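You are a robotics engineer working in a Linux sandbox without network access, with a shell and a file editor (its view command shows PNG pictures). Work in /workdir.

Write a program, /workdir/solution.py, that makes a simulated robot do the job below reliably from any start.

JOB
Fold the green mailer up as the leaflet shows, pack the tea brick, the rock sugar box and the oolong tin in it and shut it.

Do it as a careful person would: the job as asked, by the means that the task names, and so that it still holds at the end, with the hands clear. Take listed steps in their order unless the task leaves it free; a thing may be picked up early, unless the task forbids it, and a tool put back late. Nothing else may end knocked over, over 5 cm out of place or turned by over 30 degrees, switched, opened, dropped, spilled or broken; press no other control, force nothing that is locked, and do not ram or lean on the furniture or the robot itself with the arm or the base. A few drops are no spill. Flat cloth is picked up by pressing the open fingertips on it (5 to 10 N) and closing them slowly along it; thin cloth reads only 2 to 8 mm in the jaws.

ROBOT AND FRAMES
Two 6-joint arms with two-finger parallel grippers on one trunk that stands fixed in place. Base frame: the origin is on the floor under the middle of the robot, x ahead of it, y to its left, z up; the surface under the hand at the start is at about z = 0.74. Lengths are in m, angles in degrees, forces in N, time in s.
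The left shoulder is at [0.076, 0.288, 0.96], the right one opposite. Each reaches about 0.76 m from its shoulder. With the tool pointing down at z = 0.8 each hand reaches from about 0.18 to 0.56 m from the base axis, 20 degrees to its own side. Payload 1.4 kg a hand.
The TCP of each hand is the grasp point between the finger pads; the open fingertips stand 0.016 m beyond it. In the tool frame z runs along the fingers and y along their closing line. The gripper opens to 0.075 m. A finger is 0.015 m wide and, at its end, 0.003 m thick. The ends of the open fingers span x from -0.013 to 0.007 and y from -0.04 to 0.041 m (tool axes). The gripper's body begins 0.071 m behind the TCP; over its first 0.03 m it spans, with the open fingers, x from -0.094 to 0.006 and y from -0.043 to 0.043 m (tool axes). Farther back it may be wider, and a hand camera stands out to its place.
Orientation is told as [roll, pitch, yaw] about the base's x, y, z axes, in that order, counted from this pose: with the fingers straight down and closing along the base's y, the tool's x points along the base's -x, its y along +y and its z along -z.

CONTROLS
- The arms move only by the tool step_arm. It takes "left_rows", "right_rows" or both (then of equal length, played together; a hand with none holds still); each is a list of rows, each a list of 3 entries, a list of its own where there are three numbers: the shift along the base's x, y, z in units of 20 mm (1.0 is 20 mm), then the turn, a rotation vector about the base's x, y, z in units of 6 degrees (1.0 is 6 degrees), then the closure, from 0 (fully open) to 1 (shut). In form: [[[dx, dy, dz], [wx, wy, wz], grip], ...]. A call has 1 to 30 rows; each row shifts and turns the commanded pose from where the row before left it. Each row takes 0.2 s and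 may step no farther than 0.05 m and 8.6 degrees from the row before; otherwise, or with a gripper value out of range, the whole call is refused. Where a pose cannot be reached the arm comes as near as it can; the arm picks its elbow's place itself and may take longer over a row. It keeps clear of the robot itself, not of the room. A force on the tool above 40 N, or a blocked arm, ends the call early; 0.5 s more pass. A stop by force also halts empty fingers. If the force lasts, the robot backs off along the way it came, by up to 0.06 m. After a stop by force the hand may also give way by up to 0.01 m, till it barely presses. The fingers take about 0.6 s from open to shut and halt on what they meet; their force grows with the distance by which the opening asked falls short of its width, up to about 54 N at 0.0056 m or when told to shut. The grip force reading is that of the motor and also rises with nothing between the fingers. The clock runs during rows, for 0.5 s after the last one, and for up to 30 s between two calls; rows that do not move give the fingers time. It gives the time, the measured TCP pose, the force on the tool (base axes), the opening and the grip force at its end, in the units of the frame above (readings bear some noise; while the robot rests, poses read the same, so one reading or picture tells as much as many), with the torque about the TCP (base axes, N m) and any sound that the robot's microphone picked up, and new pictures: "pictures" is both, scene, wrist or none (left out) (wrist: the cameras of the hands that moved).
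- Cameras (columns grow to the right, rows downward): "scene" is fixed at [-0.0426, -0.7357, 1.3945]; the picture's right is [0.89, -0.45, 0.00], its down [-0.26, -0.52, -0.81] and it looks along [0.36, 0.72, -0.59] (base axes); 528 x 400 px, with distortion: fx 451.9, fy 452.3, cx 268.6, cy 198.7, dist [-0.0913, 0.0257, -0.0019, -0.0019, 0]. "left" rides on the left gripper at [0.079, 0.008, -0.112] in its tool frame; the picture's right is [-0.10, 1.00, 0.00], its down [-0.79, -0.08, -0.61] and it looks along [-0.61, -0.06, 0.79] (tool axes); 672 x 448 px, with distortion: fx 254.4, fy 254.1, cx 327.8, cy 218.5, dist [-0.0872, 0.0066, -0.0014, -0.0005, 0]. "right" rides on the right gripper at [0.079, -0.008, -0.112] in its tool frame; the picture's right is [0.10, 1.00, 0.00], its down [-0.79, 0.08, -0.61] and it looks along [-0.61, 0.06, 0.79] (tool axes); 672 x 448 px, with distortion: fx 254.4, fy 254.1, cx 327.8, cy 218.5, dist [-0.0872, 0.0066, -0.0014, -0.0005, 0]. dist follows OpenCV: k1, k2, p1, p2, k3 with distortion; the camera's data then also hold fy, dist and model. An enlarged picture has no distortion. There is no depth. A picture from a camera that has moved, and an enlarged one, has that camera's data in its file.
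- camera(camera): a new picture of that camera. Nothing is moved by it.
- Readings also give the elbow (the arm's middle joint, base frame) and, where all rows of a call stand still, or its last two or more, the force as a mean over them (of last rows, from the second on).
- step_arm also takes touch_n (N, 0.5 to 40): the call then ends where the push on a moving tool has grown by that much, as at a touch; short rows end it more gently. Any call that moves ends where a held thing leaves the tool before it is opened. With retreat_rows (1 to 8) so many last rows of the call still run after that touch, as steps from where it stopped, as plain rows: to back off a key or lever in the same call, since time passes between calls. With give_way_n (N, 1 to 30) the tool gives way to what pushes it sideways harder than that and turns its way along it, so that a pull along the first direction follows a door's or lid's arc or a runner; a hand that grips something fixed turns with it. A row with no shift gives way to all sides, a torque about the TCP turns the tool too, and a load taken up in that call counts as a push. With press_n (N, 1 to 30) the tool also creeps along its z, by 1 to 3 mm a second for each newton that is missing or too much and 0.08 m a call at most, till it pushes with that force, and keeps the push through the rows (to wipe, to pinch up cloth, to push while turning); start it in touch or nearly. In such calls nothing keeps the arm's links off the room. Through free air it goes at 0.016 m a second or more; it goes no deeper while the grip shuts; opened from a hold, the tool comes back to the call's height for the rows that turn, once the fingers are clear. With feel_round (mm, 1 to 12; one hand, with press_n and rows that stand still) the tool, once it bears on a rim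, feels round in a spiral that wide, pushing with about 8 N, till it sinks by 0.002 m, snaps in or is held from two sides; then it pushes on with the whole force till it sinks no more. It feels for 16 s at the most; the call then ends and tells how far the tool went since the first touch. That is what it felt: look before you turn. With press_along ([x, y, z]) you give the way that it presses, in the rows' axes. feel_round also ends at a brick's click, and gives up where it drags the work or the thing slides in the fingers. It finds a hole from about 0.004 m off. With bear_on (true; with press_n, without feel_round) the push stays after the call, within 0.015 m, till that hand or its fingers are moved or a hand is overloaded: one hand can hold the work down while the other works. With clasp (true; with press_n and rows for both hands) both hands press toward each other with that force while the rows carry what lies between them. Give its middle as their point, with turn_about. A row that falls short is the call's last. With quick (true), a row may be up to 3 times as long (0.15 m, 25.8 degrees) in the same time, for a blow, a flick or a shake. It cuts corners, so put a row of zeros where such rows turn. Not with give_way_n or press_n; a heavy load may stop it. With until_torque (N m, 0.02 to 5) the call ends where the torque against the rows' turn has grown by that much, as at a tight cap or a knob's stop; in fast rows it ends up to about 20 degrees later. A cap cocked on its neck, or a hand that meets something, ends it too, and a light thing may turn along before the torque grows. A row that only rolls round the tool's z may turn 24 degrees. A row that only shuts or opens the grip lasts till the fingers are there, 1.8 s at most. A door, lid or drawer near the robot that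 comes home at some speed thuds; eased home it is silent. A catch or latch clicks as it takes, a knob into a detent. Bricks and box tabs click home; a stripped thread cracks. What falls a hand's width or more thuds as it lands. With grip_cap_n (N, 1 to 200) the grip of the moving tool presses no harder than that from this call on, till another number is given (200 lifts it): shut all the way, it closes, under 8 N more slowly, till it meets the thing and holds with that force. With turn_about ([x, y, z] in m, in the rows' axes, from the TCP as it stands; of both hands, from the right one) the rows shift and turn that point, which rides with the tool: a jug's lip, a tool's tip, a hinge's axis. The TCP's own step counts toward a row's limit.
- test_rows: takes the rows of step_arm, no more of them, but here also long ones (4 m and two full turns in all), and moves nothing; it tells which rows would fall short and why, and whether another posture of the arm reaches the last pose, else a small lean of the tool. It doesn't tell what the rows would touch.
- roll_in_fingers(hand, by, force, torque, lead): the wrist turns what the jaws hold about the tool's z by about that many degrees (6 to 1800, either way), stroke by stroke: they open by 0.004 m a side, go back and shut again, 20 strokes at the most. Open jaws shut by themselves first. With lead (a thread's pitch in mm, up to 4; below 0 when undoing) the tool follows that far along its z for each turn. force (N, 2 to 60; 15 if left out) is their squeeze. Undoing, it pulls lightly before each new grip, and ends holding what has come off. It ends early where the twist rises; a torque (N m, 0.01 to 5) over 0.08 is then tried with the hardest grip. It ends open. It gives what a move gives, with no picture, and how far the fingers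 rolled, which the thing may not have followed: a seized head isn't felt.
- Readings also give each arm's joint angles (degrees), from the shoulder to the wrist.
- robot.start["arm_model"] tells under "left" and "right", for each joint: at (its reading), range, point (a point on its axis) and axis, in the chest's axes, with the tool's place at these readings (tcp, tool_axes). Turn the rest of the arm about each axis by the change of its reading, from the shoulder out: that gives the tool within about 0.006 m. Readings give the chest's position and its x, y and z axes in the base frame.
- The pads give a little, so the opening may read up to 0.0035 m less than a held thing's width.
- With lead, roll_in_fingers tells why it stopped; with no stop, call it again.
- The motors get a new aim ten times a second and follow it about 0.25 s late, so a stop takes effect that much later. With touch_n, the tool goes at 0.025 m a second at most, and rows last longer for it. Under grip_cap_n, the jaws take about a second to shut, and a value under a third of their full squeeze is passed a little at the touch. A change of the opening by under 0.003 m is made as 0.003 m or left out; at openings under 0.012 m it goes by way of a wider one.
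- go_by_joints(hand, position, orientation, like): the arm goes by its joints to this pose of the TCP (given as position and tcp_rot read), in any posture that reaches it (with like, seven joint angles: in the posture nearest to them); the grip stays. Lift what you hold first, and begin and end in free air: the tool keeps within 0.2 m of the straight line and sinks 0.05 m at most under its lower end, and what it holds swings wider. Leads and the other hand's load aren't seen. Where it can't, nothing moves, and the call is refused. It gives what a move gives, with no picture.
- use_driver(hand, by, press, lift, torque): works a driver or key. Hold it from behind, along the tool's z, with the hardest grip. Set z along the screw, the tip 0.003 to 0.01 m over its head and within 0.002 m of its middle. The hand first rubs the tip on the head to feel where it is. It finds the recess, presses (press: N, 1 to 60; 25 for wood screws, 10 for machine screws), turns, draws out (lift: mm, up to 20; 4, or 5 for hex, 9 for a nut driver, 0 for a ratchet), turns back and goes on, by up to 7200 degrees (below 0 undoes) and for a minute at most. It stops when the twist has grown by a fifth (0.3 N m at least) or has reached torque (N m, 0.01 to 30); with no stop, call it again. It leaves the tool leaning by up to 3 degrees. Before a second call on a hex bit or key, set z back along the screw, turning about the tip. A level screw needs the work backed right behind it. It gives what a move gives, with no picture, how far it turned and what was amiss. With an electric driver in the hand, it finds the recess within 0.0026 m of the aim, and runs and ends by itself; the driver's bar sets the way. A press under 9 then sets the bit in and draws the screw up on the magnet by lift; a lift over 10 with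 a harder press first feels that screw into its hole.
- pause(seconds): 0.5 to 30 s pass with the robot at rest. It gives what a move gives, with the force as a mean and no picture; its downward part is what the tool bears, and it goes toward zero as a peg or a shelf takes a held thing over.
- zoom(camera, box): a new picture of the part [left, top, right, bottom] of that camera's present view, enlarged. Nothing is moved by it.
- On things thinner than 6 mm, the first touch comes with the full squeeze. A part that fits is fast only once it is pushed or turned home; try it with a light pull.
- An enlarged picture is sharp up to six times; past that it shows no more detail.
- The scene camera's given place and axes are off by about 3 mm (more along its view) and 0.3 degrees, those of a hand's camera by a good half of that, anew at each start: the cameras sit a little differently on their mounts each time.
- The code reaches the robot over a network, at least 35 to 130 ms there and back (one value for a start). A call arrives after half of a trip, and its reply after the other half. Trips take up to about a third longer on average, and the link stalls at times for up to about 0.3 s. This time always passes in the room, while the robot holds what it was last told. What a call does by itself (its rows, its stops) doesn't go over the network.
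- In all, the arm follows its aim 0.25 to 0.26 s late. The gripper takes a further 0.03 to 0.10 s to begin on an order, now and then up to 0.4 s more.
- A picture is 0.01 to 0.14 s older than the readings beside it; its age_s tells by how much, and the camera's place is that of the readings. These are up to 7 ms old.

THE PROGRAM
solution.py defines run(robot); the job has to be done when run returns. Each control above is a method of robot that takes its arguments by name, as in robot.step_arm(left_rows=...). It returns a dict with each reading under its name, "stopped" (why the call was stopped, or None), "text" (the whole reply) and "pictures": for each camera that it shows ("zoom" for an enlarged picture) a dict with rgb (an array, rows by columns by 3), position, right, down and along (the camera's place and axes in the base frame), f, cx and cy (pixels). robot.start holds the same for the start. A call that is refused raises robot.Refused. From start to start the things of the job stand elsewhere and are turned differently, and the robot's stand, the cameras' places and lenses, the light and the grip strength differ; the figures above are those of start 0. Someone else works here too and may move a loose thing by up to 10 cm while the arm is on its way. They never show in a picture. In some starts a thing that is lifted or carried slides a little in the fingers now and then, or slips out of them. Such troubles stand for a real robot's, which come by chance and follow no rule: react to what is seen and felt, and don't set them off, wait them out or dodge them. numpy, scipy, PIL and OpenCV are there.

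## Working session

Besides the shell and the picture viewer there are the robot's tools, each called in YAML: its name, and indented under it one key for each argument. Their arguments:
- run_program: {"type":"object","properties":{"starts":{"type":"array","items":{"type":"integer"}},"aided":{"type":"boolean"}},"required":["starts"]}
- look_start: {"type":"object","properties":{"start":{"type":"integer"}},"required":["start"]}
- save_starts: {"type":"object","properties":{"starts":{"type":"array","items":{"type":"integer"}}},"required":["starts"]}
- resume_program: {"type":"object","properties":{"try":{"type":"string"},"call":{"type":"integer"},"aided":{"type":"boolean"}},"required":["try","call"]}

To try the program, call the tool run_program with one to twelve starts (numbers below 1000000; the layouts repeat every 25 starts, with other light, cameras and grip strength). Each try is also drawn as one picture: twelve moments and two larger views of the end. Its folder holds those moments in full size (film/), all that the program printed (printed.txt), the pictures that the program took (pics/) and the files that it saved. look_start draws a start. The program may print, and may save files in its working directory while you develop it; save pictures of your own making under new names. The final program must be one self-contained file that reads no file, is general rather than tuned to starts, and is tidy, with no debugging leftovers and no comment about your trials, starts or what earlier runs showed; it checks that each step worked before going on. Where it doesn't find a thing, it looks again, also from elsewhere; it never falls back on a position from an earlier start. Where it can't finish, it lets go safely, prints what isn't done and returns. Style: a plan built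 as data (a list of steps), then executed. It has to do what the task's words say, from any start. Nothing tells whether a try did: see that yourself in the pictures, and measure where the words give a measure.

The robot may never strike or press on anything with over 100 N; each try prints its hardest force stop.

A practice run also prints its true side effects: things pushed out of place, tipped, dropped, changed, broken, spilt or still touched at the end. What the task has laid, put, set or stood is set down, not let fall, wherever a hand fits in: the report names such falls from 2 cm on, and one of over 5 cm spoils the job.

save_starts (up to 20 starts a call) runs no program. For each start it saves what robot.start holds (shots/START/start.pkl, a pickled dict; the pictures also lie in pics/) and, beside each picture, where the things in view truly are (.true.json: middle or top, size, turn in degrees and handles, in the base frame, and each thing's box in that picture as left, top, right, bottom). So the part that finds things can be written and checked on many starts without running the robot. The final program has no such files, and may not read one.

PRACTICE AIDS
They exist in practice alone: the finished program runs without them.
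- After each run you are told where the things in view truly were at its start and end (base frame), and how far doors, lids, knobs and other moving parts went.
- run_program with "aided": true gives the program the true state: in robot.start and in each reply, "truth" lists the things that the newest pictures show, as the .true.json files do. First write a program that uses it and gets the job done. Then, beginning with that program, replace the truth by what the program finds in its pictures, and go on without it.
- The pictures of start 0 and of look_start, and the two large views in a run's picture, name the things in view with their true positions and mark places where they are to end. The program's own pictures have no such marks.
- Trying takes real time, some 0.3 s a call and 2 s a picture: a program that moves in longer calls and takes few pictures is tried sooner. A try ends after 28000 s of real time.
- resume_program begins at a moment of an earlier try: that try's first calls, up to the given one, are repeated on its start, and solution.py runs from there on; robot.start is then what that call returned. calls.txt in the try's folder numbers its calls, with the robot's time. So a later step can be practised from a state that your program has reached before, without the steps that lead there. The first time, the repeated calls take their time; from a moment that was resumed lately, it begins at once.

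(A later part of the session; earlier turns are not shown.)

View /workdir/view/sc0.png

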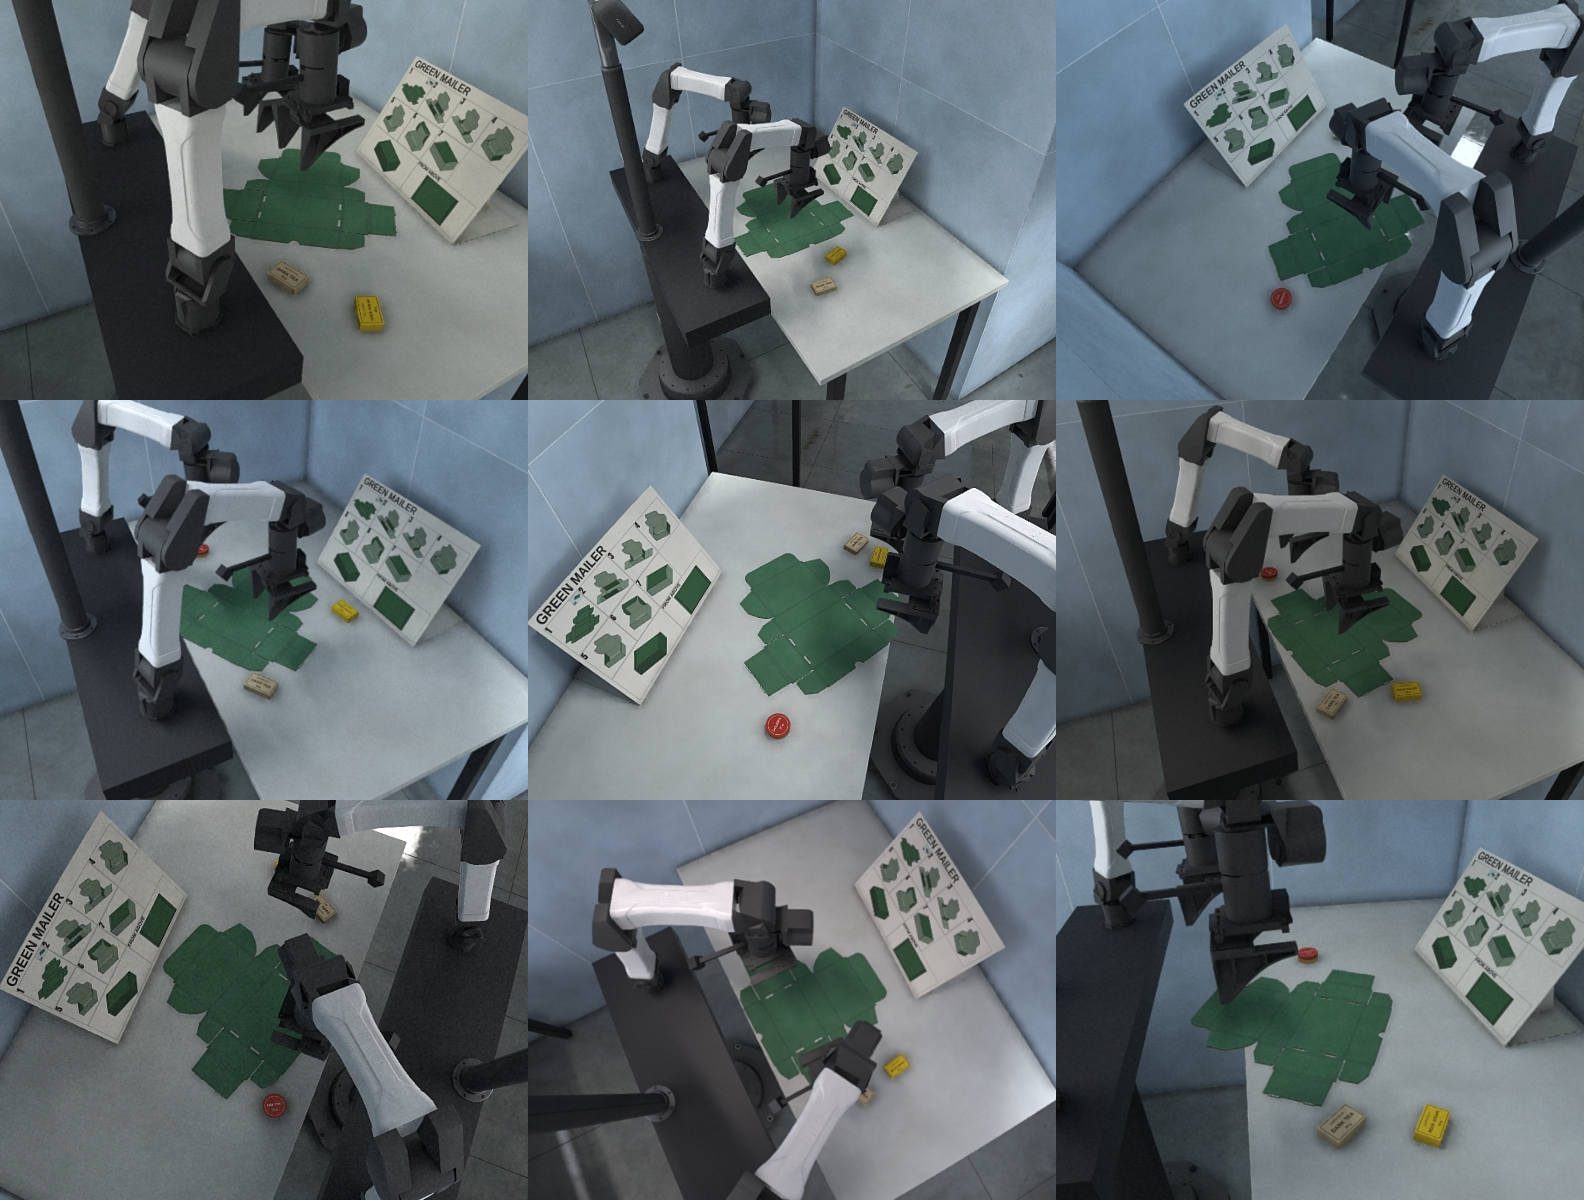

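View /workdir/view/sc9.png

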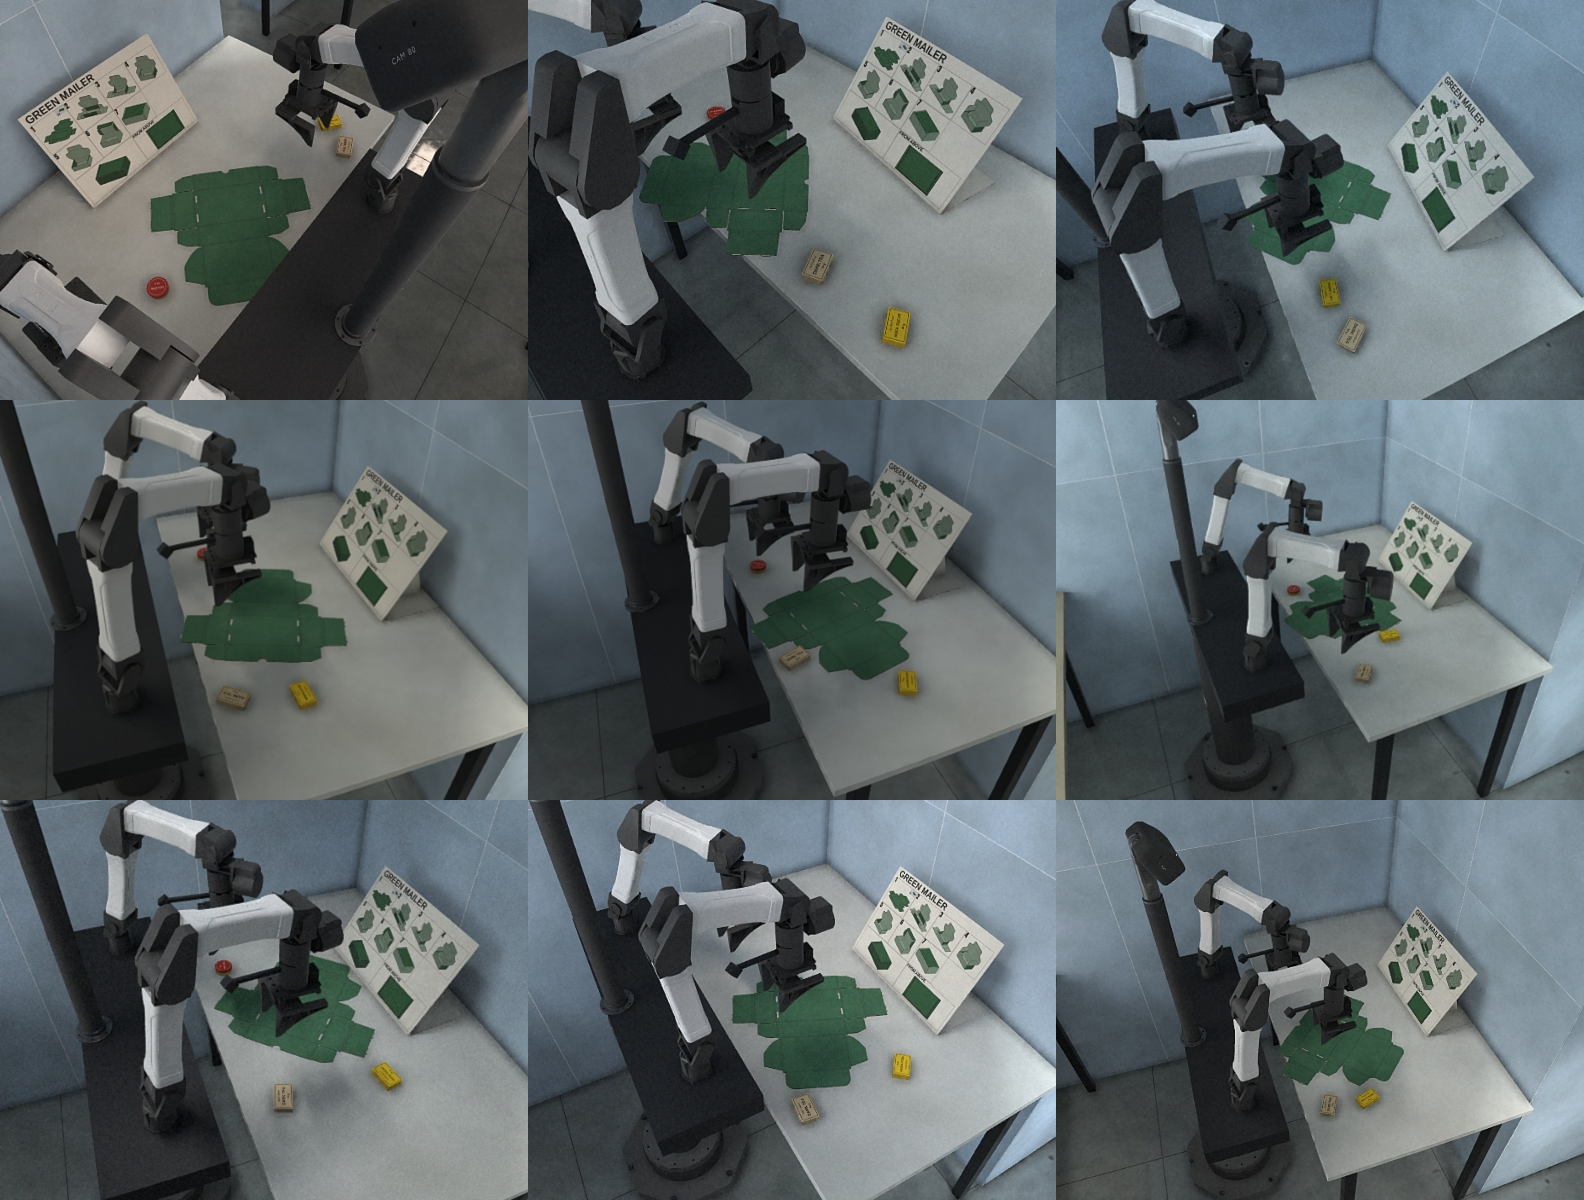

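```bash
cd /workdir; cat > solution.py <<'E'
import numpy as np
from PIL import Image
def run(robot):
    print([a for a in dir(robot) if not a.startswith('__')])
    import inspect
    for a in dir(robot):
        if not a.startswith('_') and callable(getattr(robot,a)):
            try: print(a, inspect.signature(getattr(robot,a)))
            except Exception as e: print(a,e)
    def z(box,name):
        r=robot.zoom(camera='scene',box=box)
        p=r['pictures']['zoom']
        print({k:(v if k!='rgb' else v.shape) for k,v in p.items()})
        Image.fromarray(p['rgb']).save(name)
        return r
    r=z([350,40,528,245],'leaf.png')
    print(r['text'])
    z([395,70,455,125],'l1.png')
    z([440,95,520,165],'l2.png')
    z([380,100,460,180],'l3.png')
    z([365,130,465,225],'l4.png')
E
```

```text
(no output)
```

run_program:
  starts: [0]
  aided: true

```text
start 0: the program ran to its end; ended at 1 s after 5 calls; force stops 0; side effects: none; picture: runs/003_start0/film.png
truly, at the start (base frame, m): green mailer middle [0.4, -0.02, 0.741], turned -37.0 degrees; tea brick middle [0.267, -0.202, 0.749], turned -67.0 degrees; green mailer inside top [0.402, -0.017, 0.743], turned -37.0 degrees; rock sugar box middle [0.354, -0.346, 0.75], turned 63.0 degrees; oolong tin middle [0.271, 0.373, 0.75], turned -1.0 degrees; green mailer left back ear middle [0.354, 0.122, 0.741], turned to 0.0 degrees (shut 90.0, open 0.0); green mailer left outer wall middle [0.297, 0.056, 0.741], turned to -0.0 degrees (shut 90.0, open 0.0); green mailer left wall top middle [0.271, 0.075, 0.741], turned to 0.0 degrees (shut 90.0, open 0.0); green mailer left inner wall middle [0.246, 0.094, 0.741], turned to 0.0 degrees (shut 90.0, open 0.0); green mailer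 back wall middle [0.452, 0.051, 0.741], turned to -0.0 degrees (shut 90.0, open 0.0); green mailer left front ear middle [0.251, -0.018, 0.741], turned to -0.0 degrees (shut 90.0, open 0.0); green mailer left lid wing middle [0.417, 0.185, 0.741], turned to 0.0 degrees (shut 90.0, open 0.0); green mailer front wall middle [0.347, -0.091, 0.741], turned to 0.0 degrees (shut 90.0, open 0.0); green mailer lid middle [0.504, 0.12, 0.741], turned to -0.0 degrees (shut 90.0, open 0.0); green mailer right back ear middle [0.548, -0.023, 0.741], turned to 0.0 degrees (shut 90.0, open 0.0); green mailer tuck flap middle [0.553, 0.186, 0.741], turned to -0.0 degrees (shut 90.0, open 0.0)
truly, at the end (base frame, m): green mailer middle [0.4, -0.02, 0.741], turned -37.0 degrees; tea brick middle [0.267, -0.202, 0.749], turned -67.0 degrees; green mailer inside top [0.402, -0.017, 0.743], turned -37.0 degrees; rock sugar box middle [0.354, -0.346, 0.75], turned 63.0 degrees; oolong tin middle [0.271, 0.373, 0.75], turned -1.0 degrees; green mailer left back ear middle [0.354, 0.122, 0.741], turned to 0.0 degrees (shut 90.0, open 0.0); green mailer left outer wall middle [0.297, 0.056, 0.741], turned to -0.0 degrees (shut 90.0, open 0.0); green mailer left wall top middle [0.271, 0.075, 0.741], turned to 0.0 degrees (shut 90.0, open 0.0); green mailer left inner wall middle [0.246, 0.094, 0.741], turned to 0.0 degrees (shut 90.0, open 0.0); green mailer back wall middle [0.452, 0.051, 0.741], turned to -0.0 degrees (shut 90.0, open 0.0); green mailer left front ear middle [0.251, -0.018, 0.741], turned to -0.0 degrees (shut 90.0, open 0.0); green mailer left lid wing middle [0.417, 0.185, 0.741], turned to 0.0 degrees (shut 90.0, open 0.0); green mailer lid middle [0.504, 0.12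, 0.741], turned to -0.0 degrees (shut 90.0, open 0.0); green mailer front wall middle [0.347, -0.091, 0.741], turned to 0.0 degrees (shut 90.0, open 0.0); green mailer right back ear middle [0.548, -0.023, 0.741], turned to 0.0 degrees (shut 90.0, open 0.0); green mailer tuck flap middle [0.553, 0.186, 0.741], turned to -0.0 degrees (shut 90.0, open 0.0)
truly, parts that move: green mailer left back ear turns from 90 (shut) to 0 (open) degrees: 0 at the start, 0 to 0 on the way, 0 at the end; green mailer left outer wall turns from 90 (shut) to 0 (open) degrees: -0 at the start, -0 to -0 on the way, -0 at the end; green mailer left wall top turns from 90 (shut) to 0 (open) degrees: 0 at the start, 0 to 0 on the way, 0 at the end; green mailer left inner wall turns from 90 (shut) to 0 (open) degrees: 0 at the start, 0 to 0 on the way, 0 at the end; green mailer back wall turns from 90 (shut) to 0 (open) degrees: -0 at the start, -0 to -0 on the way, -0 at the end; green mailer left front ear turns from 90 (shut) to 0 (open) degrees: -0 at the start, -0 to -0 on the way, -0 at the end; green mailer left lid wing turns from 90 (shut) to 0 (open) degrees: 0 at the start, 0 to 0 on the way, 0 at the end; green mailer front wall turns from 90 (shut) to 0 (open) degrees: 0 at the start, 0 to 0 on the way, 0 at the end
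['Refused', '_answer', '_n', 'start']
Refused no signature found for builtin type <class '__main__.Refused'>
{'position': array([-0.0426, -0.7357,  1.3945]), 'right': array([ 0.8934, -0.4493,  0.    ]), 'down': array([-0.264 , -0.5249, -0.8092]), 'along': array([ 0.3635,  0.7229, -0.5876]), 'f': 847.9, 'cx': -4.0, 'cy': 308.8, 'age_s': 0.078, 'rgb': (399, 528, 3)}
1.88 times; it has an f, cx and cy of its own
{'position': array([-0.0426, -0.7357,  1.3945]), 'right': array([ 0.8934, -0.4493,  0.    ]), 'down': array([-0.264 , -0.5249, -0.8092]), 'along': array([ 0.3635,  0.7229, -0.5876]), 'f': 3162.9, 'cx': -851.5, 'cy': 919.3, 'age_s': 0.078, 'rgb': (399, 528, 3)}
{'position': array([-0.0426, -0.7357,  1.3945]), 'right': array([ 0.8934, -0.4493,  0.    ]), 'down': array([-0.264 , -0.5249, -0.8092]), 'along': array([ 0.3635,  0.7229, -0.5876]), 'f': 2479.3, 'cx': -927.6, 'cy': 585.9, 'age_s': 0.102, 'rgb': (399, 528, 3)}
{'position': array([-0.0426, -0.7357,  1.3945]), 'right': array([ 0.8934, -0.4493,  0.    ]), 'down': array([-0.264 , -0.5249, -0.8092]), 'along': array([ 0.3635,  0.7229, -0.5876]), 'f': 2206.7, 'cx': -487.9, 'cy': 490.7, 'age_s': 0.082, 'rgb': (399, 528, 3)}
{'position': array([-0.0426, -0.7357,  1.3945]), 'right': array([ 0.8934, -0.4493,  0.    ]), 'down': array([-0.264 , -0.5249, -0.8092]), 'along': array([ 0.3635,  0.7229, -0.5876]), 'f': 1863.9, 'cx': -349.7, 'cy': 287.9, 'age_s': 0.096, 'rgb': (399, 528, 3)}
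```

```bash
cd /workdir; ls -R runs/003_start0; cat runs/003_start0/calls.txt; python3 -c "
from PIL import Image
W=Image.new('RGB',(1056,800))
for i in range(4): W.paste(Image.open(f'runs/003_start0/l{i+1}.png'),(528*(i%2),400*(i//2)))
W.save('view/a.png')"
```

```text
runs/003_start0:
calls.txt
film
film.png
l1.png
l2.png
l3.png
l4.png
leaf.png
pics
printed.txt
solution.py

runs/003_start0/film:
00_0s.png
01_0s.png
02_0s.png
03_0s.png
04_0s.png
05_0s.png
06_1s.png
07_1s.png
08_1s.png
09_1s.png
10_1s.png
11_1s.png

runs/003_start0/pics:
000_left.json
000_left.png
000_right.json
000_right.png
000_scene.json
000_scene.png
001_zoom.json
001_zoom.png
002_zoom.json
002_zoom.png
003_zoom.json
003_zoom.png
004_zoom.json
004_zoom.png
005_zoom.json
005_zoom.png
1 0.1 s zoom
2 0.3 s zoom
3 0.5 s zoom
4 0.6 s zoom
5 0.8 s zoom
```

View /workdir/view/a.png

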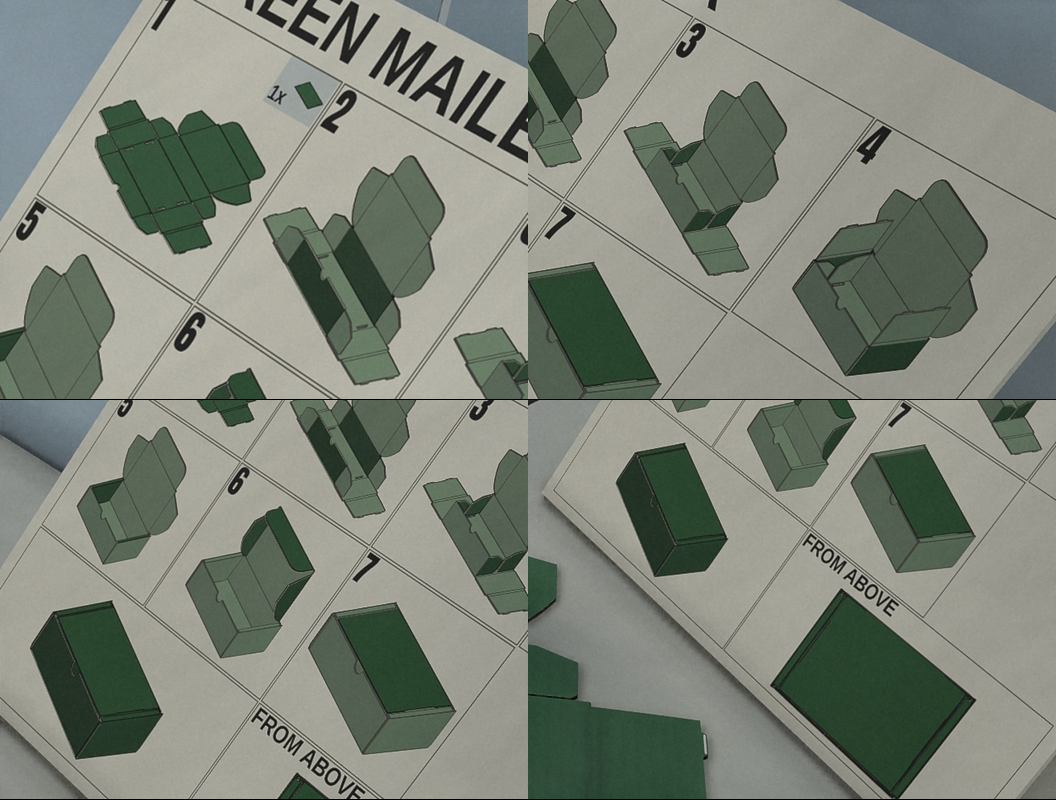

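```bash
cd /workdir; pip list 2>/dev/null | head -30; which gcc g++ cc; cat > dev/base.py <<'E'
import numpy as np, json, pickle
from scipy.spatial.transform import Rotation as Rot
from PIL import Image
R0=np.diag([-1.,1,-1])
def rpy(r,p,y): return Rot.from_euler('xyz',[r,p,y],degrees=True).as_matrix()@R0
class Rb:
    def __init__(s,robot):
        s.r=robot; s.last=robot.start; s.log=[]
        s.cmd={h:s.meas(h) for h in('left','right')}
        s.grip={h:1-s.last[h+'_gripper_width']/0.075 for h in('left','right')}
        for h in s.grip: s.grip[h]=float(np.clip(s.grip[h],0,1))
    def meas(s,h): return np.array(s.last[h+'_position']),rpy(*s.last[h+'_tcp_rot'])
    def rows(s,h,p,R,n,g):
        p0,Ra=s.cmd[h]
        d=(np.array(p)-p0)/n/0.02; w=Rot.from_matrix(R@Ra.T).as_rotvec(degrees=True)/n/6
        return [[d.tolist(),w.tolist(),g] for _ in range(n)]
    def go(s,v=0.04,pictures='none',hold=0,**kw):
        tg={h:kw.pop(h) for h in('left','right') if h in kw}
        n=1
        T={}
        for h,t in tg.items():
            p=s.cmd[h][0] if t[0] is None else np.array(t[0],float); R=s.cmd[h][1] if len(t)<2 or t[1] is None else t[1]
            if len(t)>2: s.grip[h]=t[2]
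            T[h]=(p,R)
            n=max(n,int(np.ceil(np.linalg.norm(p-s.cmd[h][0])/v)),int(np.ceil(np.degrees(Rot.from_matrix(R@s.cmd[h][1].T).magnitude())/8)))
        a={h+'_rows':s.rows(h,*T[h],n,s.grip[h])+[[[0,0,0],[0,0,0],s.grip[h]]]*hold for h in T}
        N=n+hold
        for i in range(0,N,30):
            s.last=s.r.step_arm(**{k:x[i:i+30] for k,x in a.items()},pictures=pictures if i+30>=N else 'none',**kw)
            if s.last['stopped']: print('STOP',s.last['stopped']); break
        s.cmd.update(T)
        s.log.append({k:v for k,v in s.last.items()}|{'cmd':dict(s.cmd)})
        for h in T: print(h,'cmd',np.round(T[h][0],4),'err',np.round((s.meas(h)[0]-T[h][0])*1e3,1),'rerr',np.round(Rot.from_matrix(s.meas(h)[1]@T[h][1].T).as_rotvec(degrees=True),1),'F',s.last[h+'_ft_force'],'w',s.last[h+'_gripper_width'])
        return s.last
    def zoom(s,cam,box,name=None):
        r=s.r.zoom(camera=cam,box=[int(b) for b in box]); p=r['pictures']['zoom']
        if name: Image.fromarray(p['rgb']).save(name+'.png')
        s.log.append(dict(r)|{'name':name,'state':{k:v for k,v in s.last.items() if k!='pictures'}})
        return p
    def save(s): pickle.dump(s.log,open('log.pkl','wb'))
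def proj(c,P):
    d=np.array(P)-c['position']; x=d@c['right'];y=d@c['down'];z=d@c['along']
    x=x/z;y=y/z
    if 'dist' in c:
        k1,k2,p1,p2,k3=c['dist'];r=x*x+y*y;k=1+k1*r+k2*r*r
        x,y=x*k+2*p1*x*y+p2*(r+2*x*x),y*k+p1*(r+2*y*y)+2*p2*x*y
    return np.stack([c['f']*x+c['cx'],c.get('fy',c['f'])*y+c['cy']],-1)
E
cat > dev/e1.py <<'E'
def run(robot):
    b=Rb(robot); sc=robot.start['pictures']['scene']
    b.go(left=([0.3,0.3,1.0],rpy(0,0,0)))
    for i in range(3): b.go(left=(None,))
    print(b.last['text'])
    i=0
    for yaw in (-27,18,63):
        for g in (0,1):
            b.go(right=([0.42,-0.40,0.86],rpy(-35*0,0,yaw),g),hold=3)
            u=proj(sc,[0.44,-0.40,0.92])
            b.zoom('scene',[u[0]-100,u[1]-75,u[0]+100,u[1]+75],f'g{i}'); i+=1
    b.go(right=([0.3,-0.3,1.0],rpy(0,0,0),0))
    b.go(left=([0.39,0.06,0.98],rpy(0,25,0)),hold=2,pictures='both')
    b.save()
E
cat dev/base.py dev/e1.py > solution.py
```

```text
which: no gcc in (/usr/local/sbin:/usr/local/bin:/usr/sbin:/usr/bin:/sbin:/bin)
which: no g++ in (/usr/local/sbin:/usr/local/bin:/usr/sbin:/usr/bin:/sbin:/bin)
which: no cc in (/usr/local/sbin:/usr/local/bin:/usr/sbin:/usr/bin:/sbin:/bin)
```

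run_program:
  starts: [8]
  aided: true

```text
start 8: the program ran to its end; ended at 21 s after 18 calls; force stops 0; side effects: none; picture: runs/004_start8/film.png
truly, at the start (base frame, m): green mailer middle [0.512, -0.031, 0.741], turned 64.0 degrees; tea brick middle [0.487, -0.304, 0.749], turned 40.0 degrees; green mailer inside top [0.509, -0.03, 0.743], turned 64.0 degrees; rock sugar box middle [0.629, -0.33, 0.75], turned 55.0 degrees; oolong tin middle [0.509, 0.254, 0.75], turned 13.0 degrees; green mailer tuck flap middle [0.282, 0.083, 0.741], turned to -0.0 degrees (shut 90.0, open 0.0); green mailer lid middle [0.356, 0.046, 0.741], turned to -0.0 degrees (shut 90.0, open 0.0); green mailer left lid wing middle [0.307, -0.05, 0.741], turned to 0.0 degrees (shut 90.0, open 0.0); green mailer left inner wall middle [0.427, -0.203, 0.741], turned to 0.0 degrees (shut 90.0, open 0.0); green mailer right lid wing middle [0.403, 0.144, 0.741], turned to 0.0 degrees (shut 90.0, open 0.0); green mailer back wall middle [0.433, 0.008, 0.741], turned to -0.0 degrees (shut 90.0, open 0.0); green mailer left wall top middle [0.441, -0.175, 0.741], turned to 0.0 degrees (shut 90.0, open 0.0); green mailer left back ear middle [0.381, -0.101, 0.741], turned to 0.0 degrees (shut 90.0, open 0.0); green mailer left outer wall middle [0.455, -0.146, 0.741], turned to -0.0 degrees (shut 90.0, open 0.0); green mailer right back ear middle [0.488, 0.116, 0.741], turned to 0.0 degrees (shut 90.0, open 0.0); green mailer left front ear middle [0.536, -0.178, 0.741], turned to -0.0 degrees (shut 90.0, open 0.0)
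truly, at the end (base frame, m): green mailer middle [0.512, -0.031, 0.741], turned 64.0 degrees; tea brick middle [0.487, -0.304, 0.749], turned 40.0 degrees; green mailer inside top [0.509, -0.03, 0.743], turned 64.0 degrees; rock sugar box middle [0.629, -0.33, 0.75], turned 55.0 degrees; oolong tin middle [0.509, 0.254, 0.75], turned 13.0 degrees; green mailer right lid wing middle [0.403, 0.144, 0.741], turned to 0.0 degrees (shut 90.0, open 0.0); green mailer tuck flap middle [0.282, 0.083, 0.741], turned to -0.0 degrees (shut 90.0, open 0.0); green mailer lid middle [0.356, 0.046, 0.741], turned to -0.0 degrees (shut 90.0, open 0.0); green mailer right back ear middle [0.488, 0.116, 0.741], turned to 0.0 degrees (shut 90.0, open 0.0); green mailer left inner wall middle [0.427, -0.203, 0.741], turned to 0.0 degrees (shut 90.0, open 0.0); green mailer left wall top middle [0.441, -0.175, 0.741], turned to 0.0 degrees (shut 90.0, open 0.0); green mailer back wall middle [0.433, 0.008, 0.741], turned to -0.0 degrees (shut 90.0, open 0.0); green mailer left back ear middle [0.381, -0.101, 0.741], turned to 0.0 degrees (shut 90.0, open 0.0); green mailer left outer wall middle [0.455, -0.146, 0.741], turned to -0.0 degrees (shut 90.0, open 0.0); green mailer left lid wing middle [0.307, -0.05, 0.741], turned to 0.0 degrees (shut 90.0, open 0.0); green mailer right outer wall middle [0.569, 0.083, 0.741], turned to -0.0 degrees (shut 90.0, open 0.0)
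truly, parts that move: green mailer tuck flap turns from 90 (shut) to 0 (open) degrees: -0 at the start, -0 to -0 on the way, -0 at the end; green mailer lid turns from 90 (shut) to 0 (open) degrees: -0 at the start, -0 to -0 on the way, -0 at the end; green mailer left lid wing turns from 90 (shut) to 0 (open) degrees: 0 at the start, 0 to 0 on the way, 0 at the end; green mailer left inner wall turns from 90 (shut) to 0 (open) degrees: 0 at the start, 0 to 0 on the way, 0 at the end; green mailer right lid wing turns from 90 (shut) to 0 (open) degrees: 0 at the start, 0 to 0 on the way, 0 at the end; green mailer back wall turns from 90 (shut) to 0 (open) degrees: -0 at the start, -0 to -0 on the way, -0 at the end; green mailer left wall top turns from 90 (shut) to 0 (open) degrees: 0 at the start, 0 to 0 on the way, 0 at the end; green mailer left back ear turns from 90 (shut) to 0 (open) degrees: 0 at the start, 0 to 0 on the way, 0 at the end
left cmd [0.3 0.3 1. ] err [ 2.7  2.  -2.4] rerr [ 0.6 -0.1  0.2] F [-1.3, -0.3, 0.0] w 0.075
left cmd [0.3 0.3 1. ] err [ 2.8  1.5 -2.4] rerr [ 0.6 -0.1  0.2] F [-0.2, 0.5, -0.1] w 0.075
left cmd [0.3 0.3 1. ] err [ 2.8  1.5 -2.4] rerr [ 0.6 -0.1  0.2] F [0.1, -0.6, 0.0] w 0.075
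left cmd [0.3 0.3 1. ] err [ 2.8  1.5 -2.4] rerr [ 0.6 -0.1  0.2] F [-0.3, -0.9, -0.8] w 0.075
time: 4.2
left_position: [0.3028, 0.3015, 0.9976]
left_tcp_rot: [0.6, -0.1, 0.2]
left_ft_force: [-0.3, -0.9, -0.8]
left_mean force: [-0.26, -0.08, -0.06]
left_wrist_torque: [0.03, 0.0, 0.02]
left_gripper_width: 0.075
left_finger_force: 0.1
left_joint angles: [0.0, 3.2, 0.0, 97.4, 79.4, 90.6, 0.2]
left_elbow: [0.095, 0.3001, 1.2239]
right_position: [0.3324, -0.2529, 1.0075]
right_tcp_rot: [0.2, 0.1, -0.1]
right_ft_force: [0.2, -0.5, 0.3]
right_mean force: [-0.16, -0.04, 0.11]
right_wrist_torque: [0.0, 0.03, 0.02]
right_gripper_width: 0.075
right_finger_force: 0.0
right_joint angles: [8.4, 10.9, 0.0, 86.4, 82.8, 89.8, 8.5]
right_elbow: [0.1289, -0.2899, 1.2191]
left joints allow a turn about the tool's z of: [120.0, -120.0]
chest position: [0.0001, -0.0002, 0.9601]
chest axes: [[1.0, 0.0, 0.0], [0.0, 1.0, 0.0], [0.0, 0.0, 1.0]]
right cmd [ 0.42 -0.4   0.86] err [-0.8 -0.1  2.3] rerr [0.  0.  0.3] F [-0.6, 1.5, -0.5] w 0.075
right cmd [ 0.42 -0.4   0.86] err [-0.7 -0.2  2.3] rerr [0.  0.  0.2] F [-0.8, -0.6, -0.9] w 0.0
right cmd [ 0.42 -0.4   0.86] err [-0.7 -0.3 -2.4] rerr [ 0.2  0.5 -0.2] F [-0.7, 0.2, 0.6] w 0.075
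right cmd [ 0.42 -0.4   0.86] err [-0.2 -0.3 -1.1] rerr [ 0.1  0.1 -0.1] F [0.4, 0.2, -0.1] w 0.0
right cmd [ 0.42 -0.4   0.86] err [ 0.5  0.6 -2.2] rerr [ 0.1  0.3 -0.2] F [0.4, -0.1, -0.2] w 0.0748
right cmd [ 0.42 -0.4   0.86] err [ 0.2  0.7 -0.9] rerr [ 0.1  0.2 -0.2] F [-1.1, 0.0, -0.6] w 0.0
right cmd [ 0.3 -0.3  1. ] err [ 0.5 -0.7 -3.3] rerr [-0.   0.1  0.1] F [0.5, -0.2, 0.6] w 0.075
left cmd [0.39 0.06 0.98] err [-54.3 149.    6.8] rerr [ -0.1 -16.   -0.4] F [-1.5, -0.2, -0.6] w 0.075
```

```bash
cd /workdir; cat > dev/mont.py <<'E'
import sys
from PIL import Image
def mont(files,out='/workdir/view/a.png',cols=3,scale=1):
    ims=[Image.open(f).convert('RGB') for f in files]
    ims=[i.resize((int(i.width*scale),int(i.height*scale)),Image.LANCZOS) for i in ims]
    w=max(i.width for i in ims);h=max(i.height for i in ims)
    W=Image.new('RGB',(w*min(cols,len(ims)),h*((len(ims)+cols-1)//cols)))
    for k,i in enumerate(ims): W.paste(i,(w*(k%cols),h*(k//cols)))
    W.save(out)
if __name__=='__main__':
    mont(sys.argv[3:],cols=int(sys.argv[1]),scale=float(sys.argv[2]))
E
python3 dev/mont.py 3 1 runs/004_start8/g{0,2,4,1,3,5}.png; python3 -c "
import pickle
L=pickle.load(open('runs/004_start8/log.pkl','rb'))
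print(L[-1]['text']); print(L[-1].keys())"; python3 -c "import scipy,cv2,numpy;print(scipy.__version__,cv2.__version__,numpy.__version__)"; python3 -c "import matplotlib"; python3 -c "import mujoco"; python3 -c "import numba"
```

```text
time: 21.1
left_position: [0.3357, 0.209, 0.9868]
left_tcp_rot: [0.0, 9.0, -0.4]
left_ft_force: [-1.5, -0.2, -0.6]
left_wrist_torque: [0.0, 0.02, 0.0]
left_gripper_width: 0.075
left_finger_force: 0.1
left_joint angles: [14.8, 21.4, 0.0, 79.7, 87.6, 87.8, 14.2]
left_elbow: [0.1731, 0.27, 1.2061]
left hand out of reach, approached as far as the arm can: row 3 (row 3: joint 4 at its end (1 is at the shoulder); short by 0.012 m and 2.0 degrees)
right_position: [0.3006, -0.3006, 0.9967]
right_tcp_rot: [-0.1, 0.1, 0.1]
right_ft_force: [0.1, -0.2, 0.1]
right_wrist_torque: [0.0, 0.04, 0.0]
right_gripper_width: 0.075
right_finger_force: 0.0
right_joint angles: [0.0, 2.8, 0.0, 97.9, 79.3, 90.1, -0.1]
right_elbow: [0.0929, -0.2999, 1.2239]
left joints allow a turn about the tool's z of: [140.0, -100.0]
chest position: [0.0001, -0.0002, 0.9601]
chest axes: [[1.0, -0.0001, 0.0], [0.0001, 1.0, 0.0], [0.0, 0.0, 1.0]]
dict_keys(['stopped', 'text', 'time', 'left_position', 'left_tcp_rot', 'left_ft_force', 'left_wrist_torque', 'left_gripper_width', 'left_finger_force', 'left_joint angles', 'left_elbow', 'left hand out of reach, approached as far as the arm can', 'right_position', 'right_tcp_rot', 'right_ft_force', 'right_wrist_torque', 'right_gripper_width', 'right_finger_force', 'right_joint angles', 'right_elbow', "left joints allow a turn about the tool's z of", 'chest position', 'chest axes', 'truth', 'pictures', 'cmd'])
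1.16.1 4.12.0 2.3.5Traceback (most recent call last):
  File "<string>", line 1, in <module>
    import matplotlib
ModuleNotFoundError: No module named 'matplotlib'
Traceback (most recent call last):
  File "<string>", line 1, in <module>
    import numba
ModuleNotFoundError: No module named 'numba'
```

View /workdir/view/a.png

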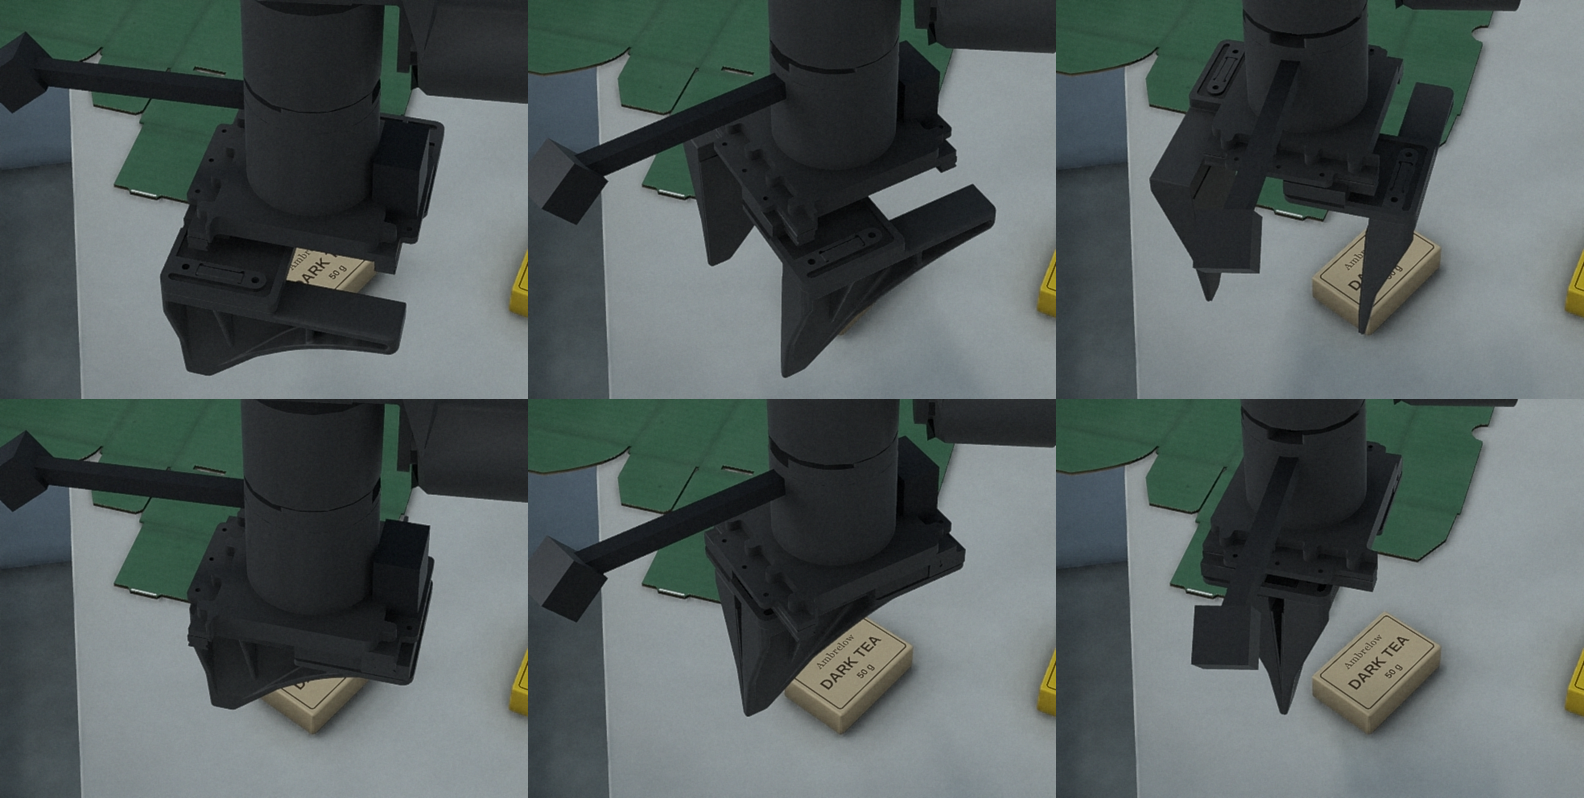

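```bash
cd /workdir; python3 -c "import mujoco;print(mujoco.__version__)"; cat > dev/e2.py <<'E'
def run(robot):
    b=Rb(robot); sc=robot.start['pictures']['scene']
    b.go(left=([0.25,0.42,1.0],rpy(0,0,0)),right=([0.3,-0.45,1.0],rpy(0,0,0)))
    u=proj(sc,[0.46,0,0.74])
    i=0
    for du in (-90,0,90):
        for dv in (-65,0,65):
            b.zoom('scene',[u[0]+du-50,u[1]+dv-38,u[0]+du+50,u[1]+dv+38],f't{i}'); i+=1
    i=0
    P=np.array([0.42,-0.40,0.88]); 
    d=P+[0,-0.03,0.02]-sc['position']; d/=np.linalg.norm(d)
    roll=np.degrees(np.arctan2(-d[2],d[1])); print(roll)
    b.go(right=(P,rpy(0,0,0)))
    Rr=rpy(-roll,0,0)
    for yaw in (0,90):
        for g in (0,1):
            R=Rr@Rot.from_euler('z',-yaw,degrees=True).as_matrix()
            b.go(right=(P,R,g),hold=3)
            u=proj(sc,P+R@[-0.02,0,-0.06])
            b.zoom('scene',[u[0]-120,u[1]-90,u[0]+120,u[1]+90],f'g{i}'); 
            u=proj(sc,P+R@[0,0,-0.01])
            b.zoom('scene',[u[0]-52,u[1]-39,u[0]+52,u[1]+39],f'h{i}'); i+=1
    b.save()
E
cat dev/base.py dev/e2.py > solution.py
```

```text
3.10.0
```

run_program:
  starts: [8]

```text
start 8: the program ran to its end; ended at 17 s after 23 calls; force stops 0; side effects: none; picture: runs/005_start8/film.png
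truly, at the start (base frame, m): green mailer middle [0.512, -0.031, 0.741], turned 64.0 degrees; tea brick middle [0.487, -0.304, 0.749], turned 40.0 degrees; green mailer inside top [0.509, -0.03, 0.743], turned 64.0 degrees; rock sugar box middle [0.629, -0.33, 0.75], turned 55.0 degrees; oolong tin middle [0.509, 0.254, 0.75], turned 13.0 degrees; green mailer tuck flap middle [0.282, 0.083, 0.741], turned to -0.0 degrees (shut 90.0, open 0.0); green mailer lid middle [0.356, 0.046, 0.741], turned to -0.0 degrees (shut 90.0, open 0.0); green mailer left lid wing middle [0.307, -0.05, 0.741], turned to 0.0 degrees (shut 90.0, open 0.0); green mailer left inner wall middle [0.427, -0.203, 0.741], turned to 0.0 degrees (shut 90.0, open 0.0); green mailer right lid wing middle [0.403, 0.144, 0.741], turned to 0.0 degrees (shut 90.0, open 0.0); green mailer back wall middle [0.433, 0.008, 0.741], turned to -0.0 degrees (shut 90.0, open 0.0); green mailer left wall top middle [0.441, -0.175, 0.741], turned to 0.0 degrees (shut 90.0, open 0.0); green mailer left back ear middle [0.381, -0.101, 0.741], turned to 0.0 degrees (shut 90.0, open 0.0); green mailer left outer wall middle [0.455, -0.146, 0.741], turned to -0.0 degrees (shut 90.0, open 0.0); green mailer right back ear middle [0.488, 0.116, 0.741], turned to 0.0 degrees (shut 90.0, open 0.0); green mailer left front ear middle [0.536, -0.178, 0.741], turned to -0.0 degrees (shut 90.0, open 0.0)
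truly, at the end (base frame, m): green mailer middle [0.512, -0.031, 0.741], turned 64.0 degrees; tea brick middle [0.487, -0.304, 0.749], turned 40.0 degrees; green mailer inside top [0.509, -0.03, 0.743], turned 64.0 degrees; rock sugar box middle [0.629, -0.33, 0.75], turned 55.0 degrees; oolong tin middle [0.509, 0.254, 0.75], turned 13.0 degrees; green mailer left inner wall middle [0.427, -0.203, 0.741], turned to 0.0 degrees (shut 90.0, open 0.0); green mailer left wall top middle [0.441, -0.175, 0.741], turned to 0.0 degrees (shut 90.0, open 0.0); green mailer left front ear middle [0.536, -0.178, 0.741], turned to -0.0 degrees (shut 90.0, open 0.0); green mailer left outer wall middle [0.455, -0.146, 0.741], turned to -0.0 degrees (shut 90.0, open 0.0); green mailer left back ear middle [0.381, -0.101, 0.741], turned to 0.0 degrees (shut 90.0, open 0.0); green mailer left lid wing middle [0.307, -0.05, 0.741], turned to 0.0 degrees (shut 90.0, open 0.0); green mailer front wall middle [0.591, -0.07, 0.741], turned to 0.0 degrees (shut 90.0, open 0.0); green mailer right lid wing middle [0.403, 0.144, 0.741], turned to 0.0 degrees (shut 90.0, open 0.0); green mailer back wall middle [0.433, 0.008, 0.741], turned to -0.0 degrees (shut 90.0, open 0.0); green mailer tuck flap middle [0.282, 0.083, 0.741], turned to -0.0 degrees (shut 90.0, open 0.0)
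truly, parts that move: green mailer tuck flap turns from 90 (shut) to 0 (open) degrees: -0 at the start, -0 to -0 on the way, -0 at the end; green mailer lid turns from 90 (shut) to 0 (open) degrees: -0 at the start, -0 to -0 on the way, -0 at the end; green mailer left lid wing turns from 90 (shut) to 0 (open) degrees: 0 at the start, 0 to 0 on the way, 0 at the end; green mailer left inner wall turns from 90 (shut) to 0 (open) degrees: 0 at the start, 0 to 0 on the way, 0 at the end; green mailer right lid wing turns from 90 (shut) to 0 (open) degrees: 0 at the start, 0 to 0 on the way, 0 at the end; green mailer back wall turns from 90 (shut) to 0 (open) degrees: -0 at the start, -0 to -0 on the way, -0 at the end; green mailer left wall top turns from 90 (shut) to 0 (open) degrees: 0 at the start, 0 to 0 on the way, 0 at the end; green mailer left back ear turns from 90 (shut) to 0 (open) degrees: 0 at the start, 0 to 0 on the way, 0 at the end
left cmd [0.25 0.42 1.  ] err [-0.9  2.3  0.1] rerr [0.5 0.1 0.3] F [-0.8, -0.5, 0.3] w 0.075
right cmd [ 0.3  -0.45  1.  ] err [-0.2 -0.2 -0.2] rerr [-0.3  0.5 -0.2] F [-0.8, 0.6, 0.2] w 0.075
49.86760033098278
right cmd [ 0.42 -0.4   0.88] err [ 1.4 -1.4 -0.7] rerr [-0.2  0.2  0. ] F [-1.9, -0.6, 0.1] w 0.075
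right cmd [ 0.42 -0.4   0.88] err [-0.2 -0.1  0. ] rerr [0.3 0.  0.1] F [-0.2, 0.4, 0.3] w 0.075
right cmd [ 0.42 -0.4   0.88] err [ 0.  -0.5  0.3] rerr [ 0.1 -0.2  0. ] F [0.3, -0.9, 0.0] w 0.0
right cmd [ 0.42 -0.4   0.88] err [-0.1 -1.3 -1.1] rerr [-0.2  0.1 -0.1] F [1.6, 0.1, -0.4] w 0.0748
right cmd [ 0.42 -0.4   0.88] err [-0.3 -0.9 -0.8] rerr [-0.   0.2 -0.2] F [-0.6, 0.4, -0.7] w 0.0
```

```bash
cd /workdir; cat > dev/rect.py <<'E'
import sys; sys.path.insert(0,'dev')
from base import *
import cv2
L=pickle.load(open('runs/005_start8/log.pkl','rb'))
Z={l['name']:l for l in L if l.get('name')}
s=3 # px/mm
xs=np.arange(-235*s,235*s)/s/1e3; ys=np.arange(300*s,-135*s,-1)/s/1e3
X,Y=np.meshgrid(xs,ys); a=np.radians(64)
P=np.stack([0.512+X*np.cos(a)-Y*np.sin(a),-0.031+X*np.sin(a)+Y*np.cos(a),X*0+0.743],-1)
out=np.zeros(X.shape+(3,),np.uint8)
for i in range(9):
    c=Z[f't{i}']['pictures']['zoom']; u=proj(c,P).astype(np.float32)
    im=cv2.remap(c['rgb'],u[...,0],u[...,1],cv2.INTER_LINEAR)
    m=(u[...,0]>1)&(u[...,0]<526)&(u[...,1]>1)&(u[...,1]<397)
    out[m]=im[m]
out=np.clip(out*1.6,0,255).astype(np.uint8)
Image.fromarray(out).save('view/flat.png')
E
python3 dev/rect.py;  python3 dev/mont.py 4 0.8 runs/005_start8/g{0,1,2,3}.png runs/005_start8/h{0,1,2,3}.png
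```

```text
(no output)
```

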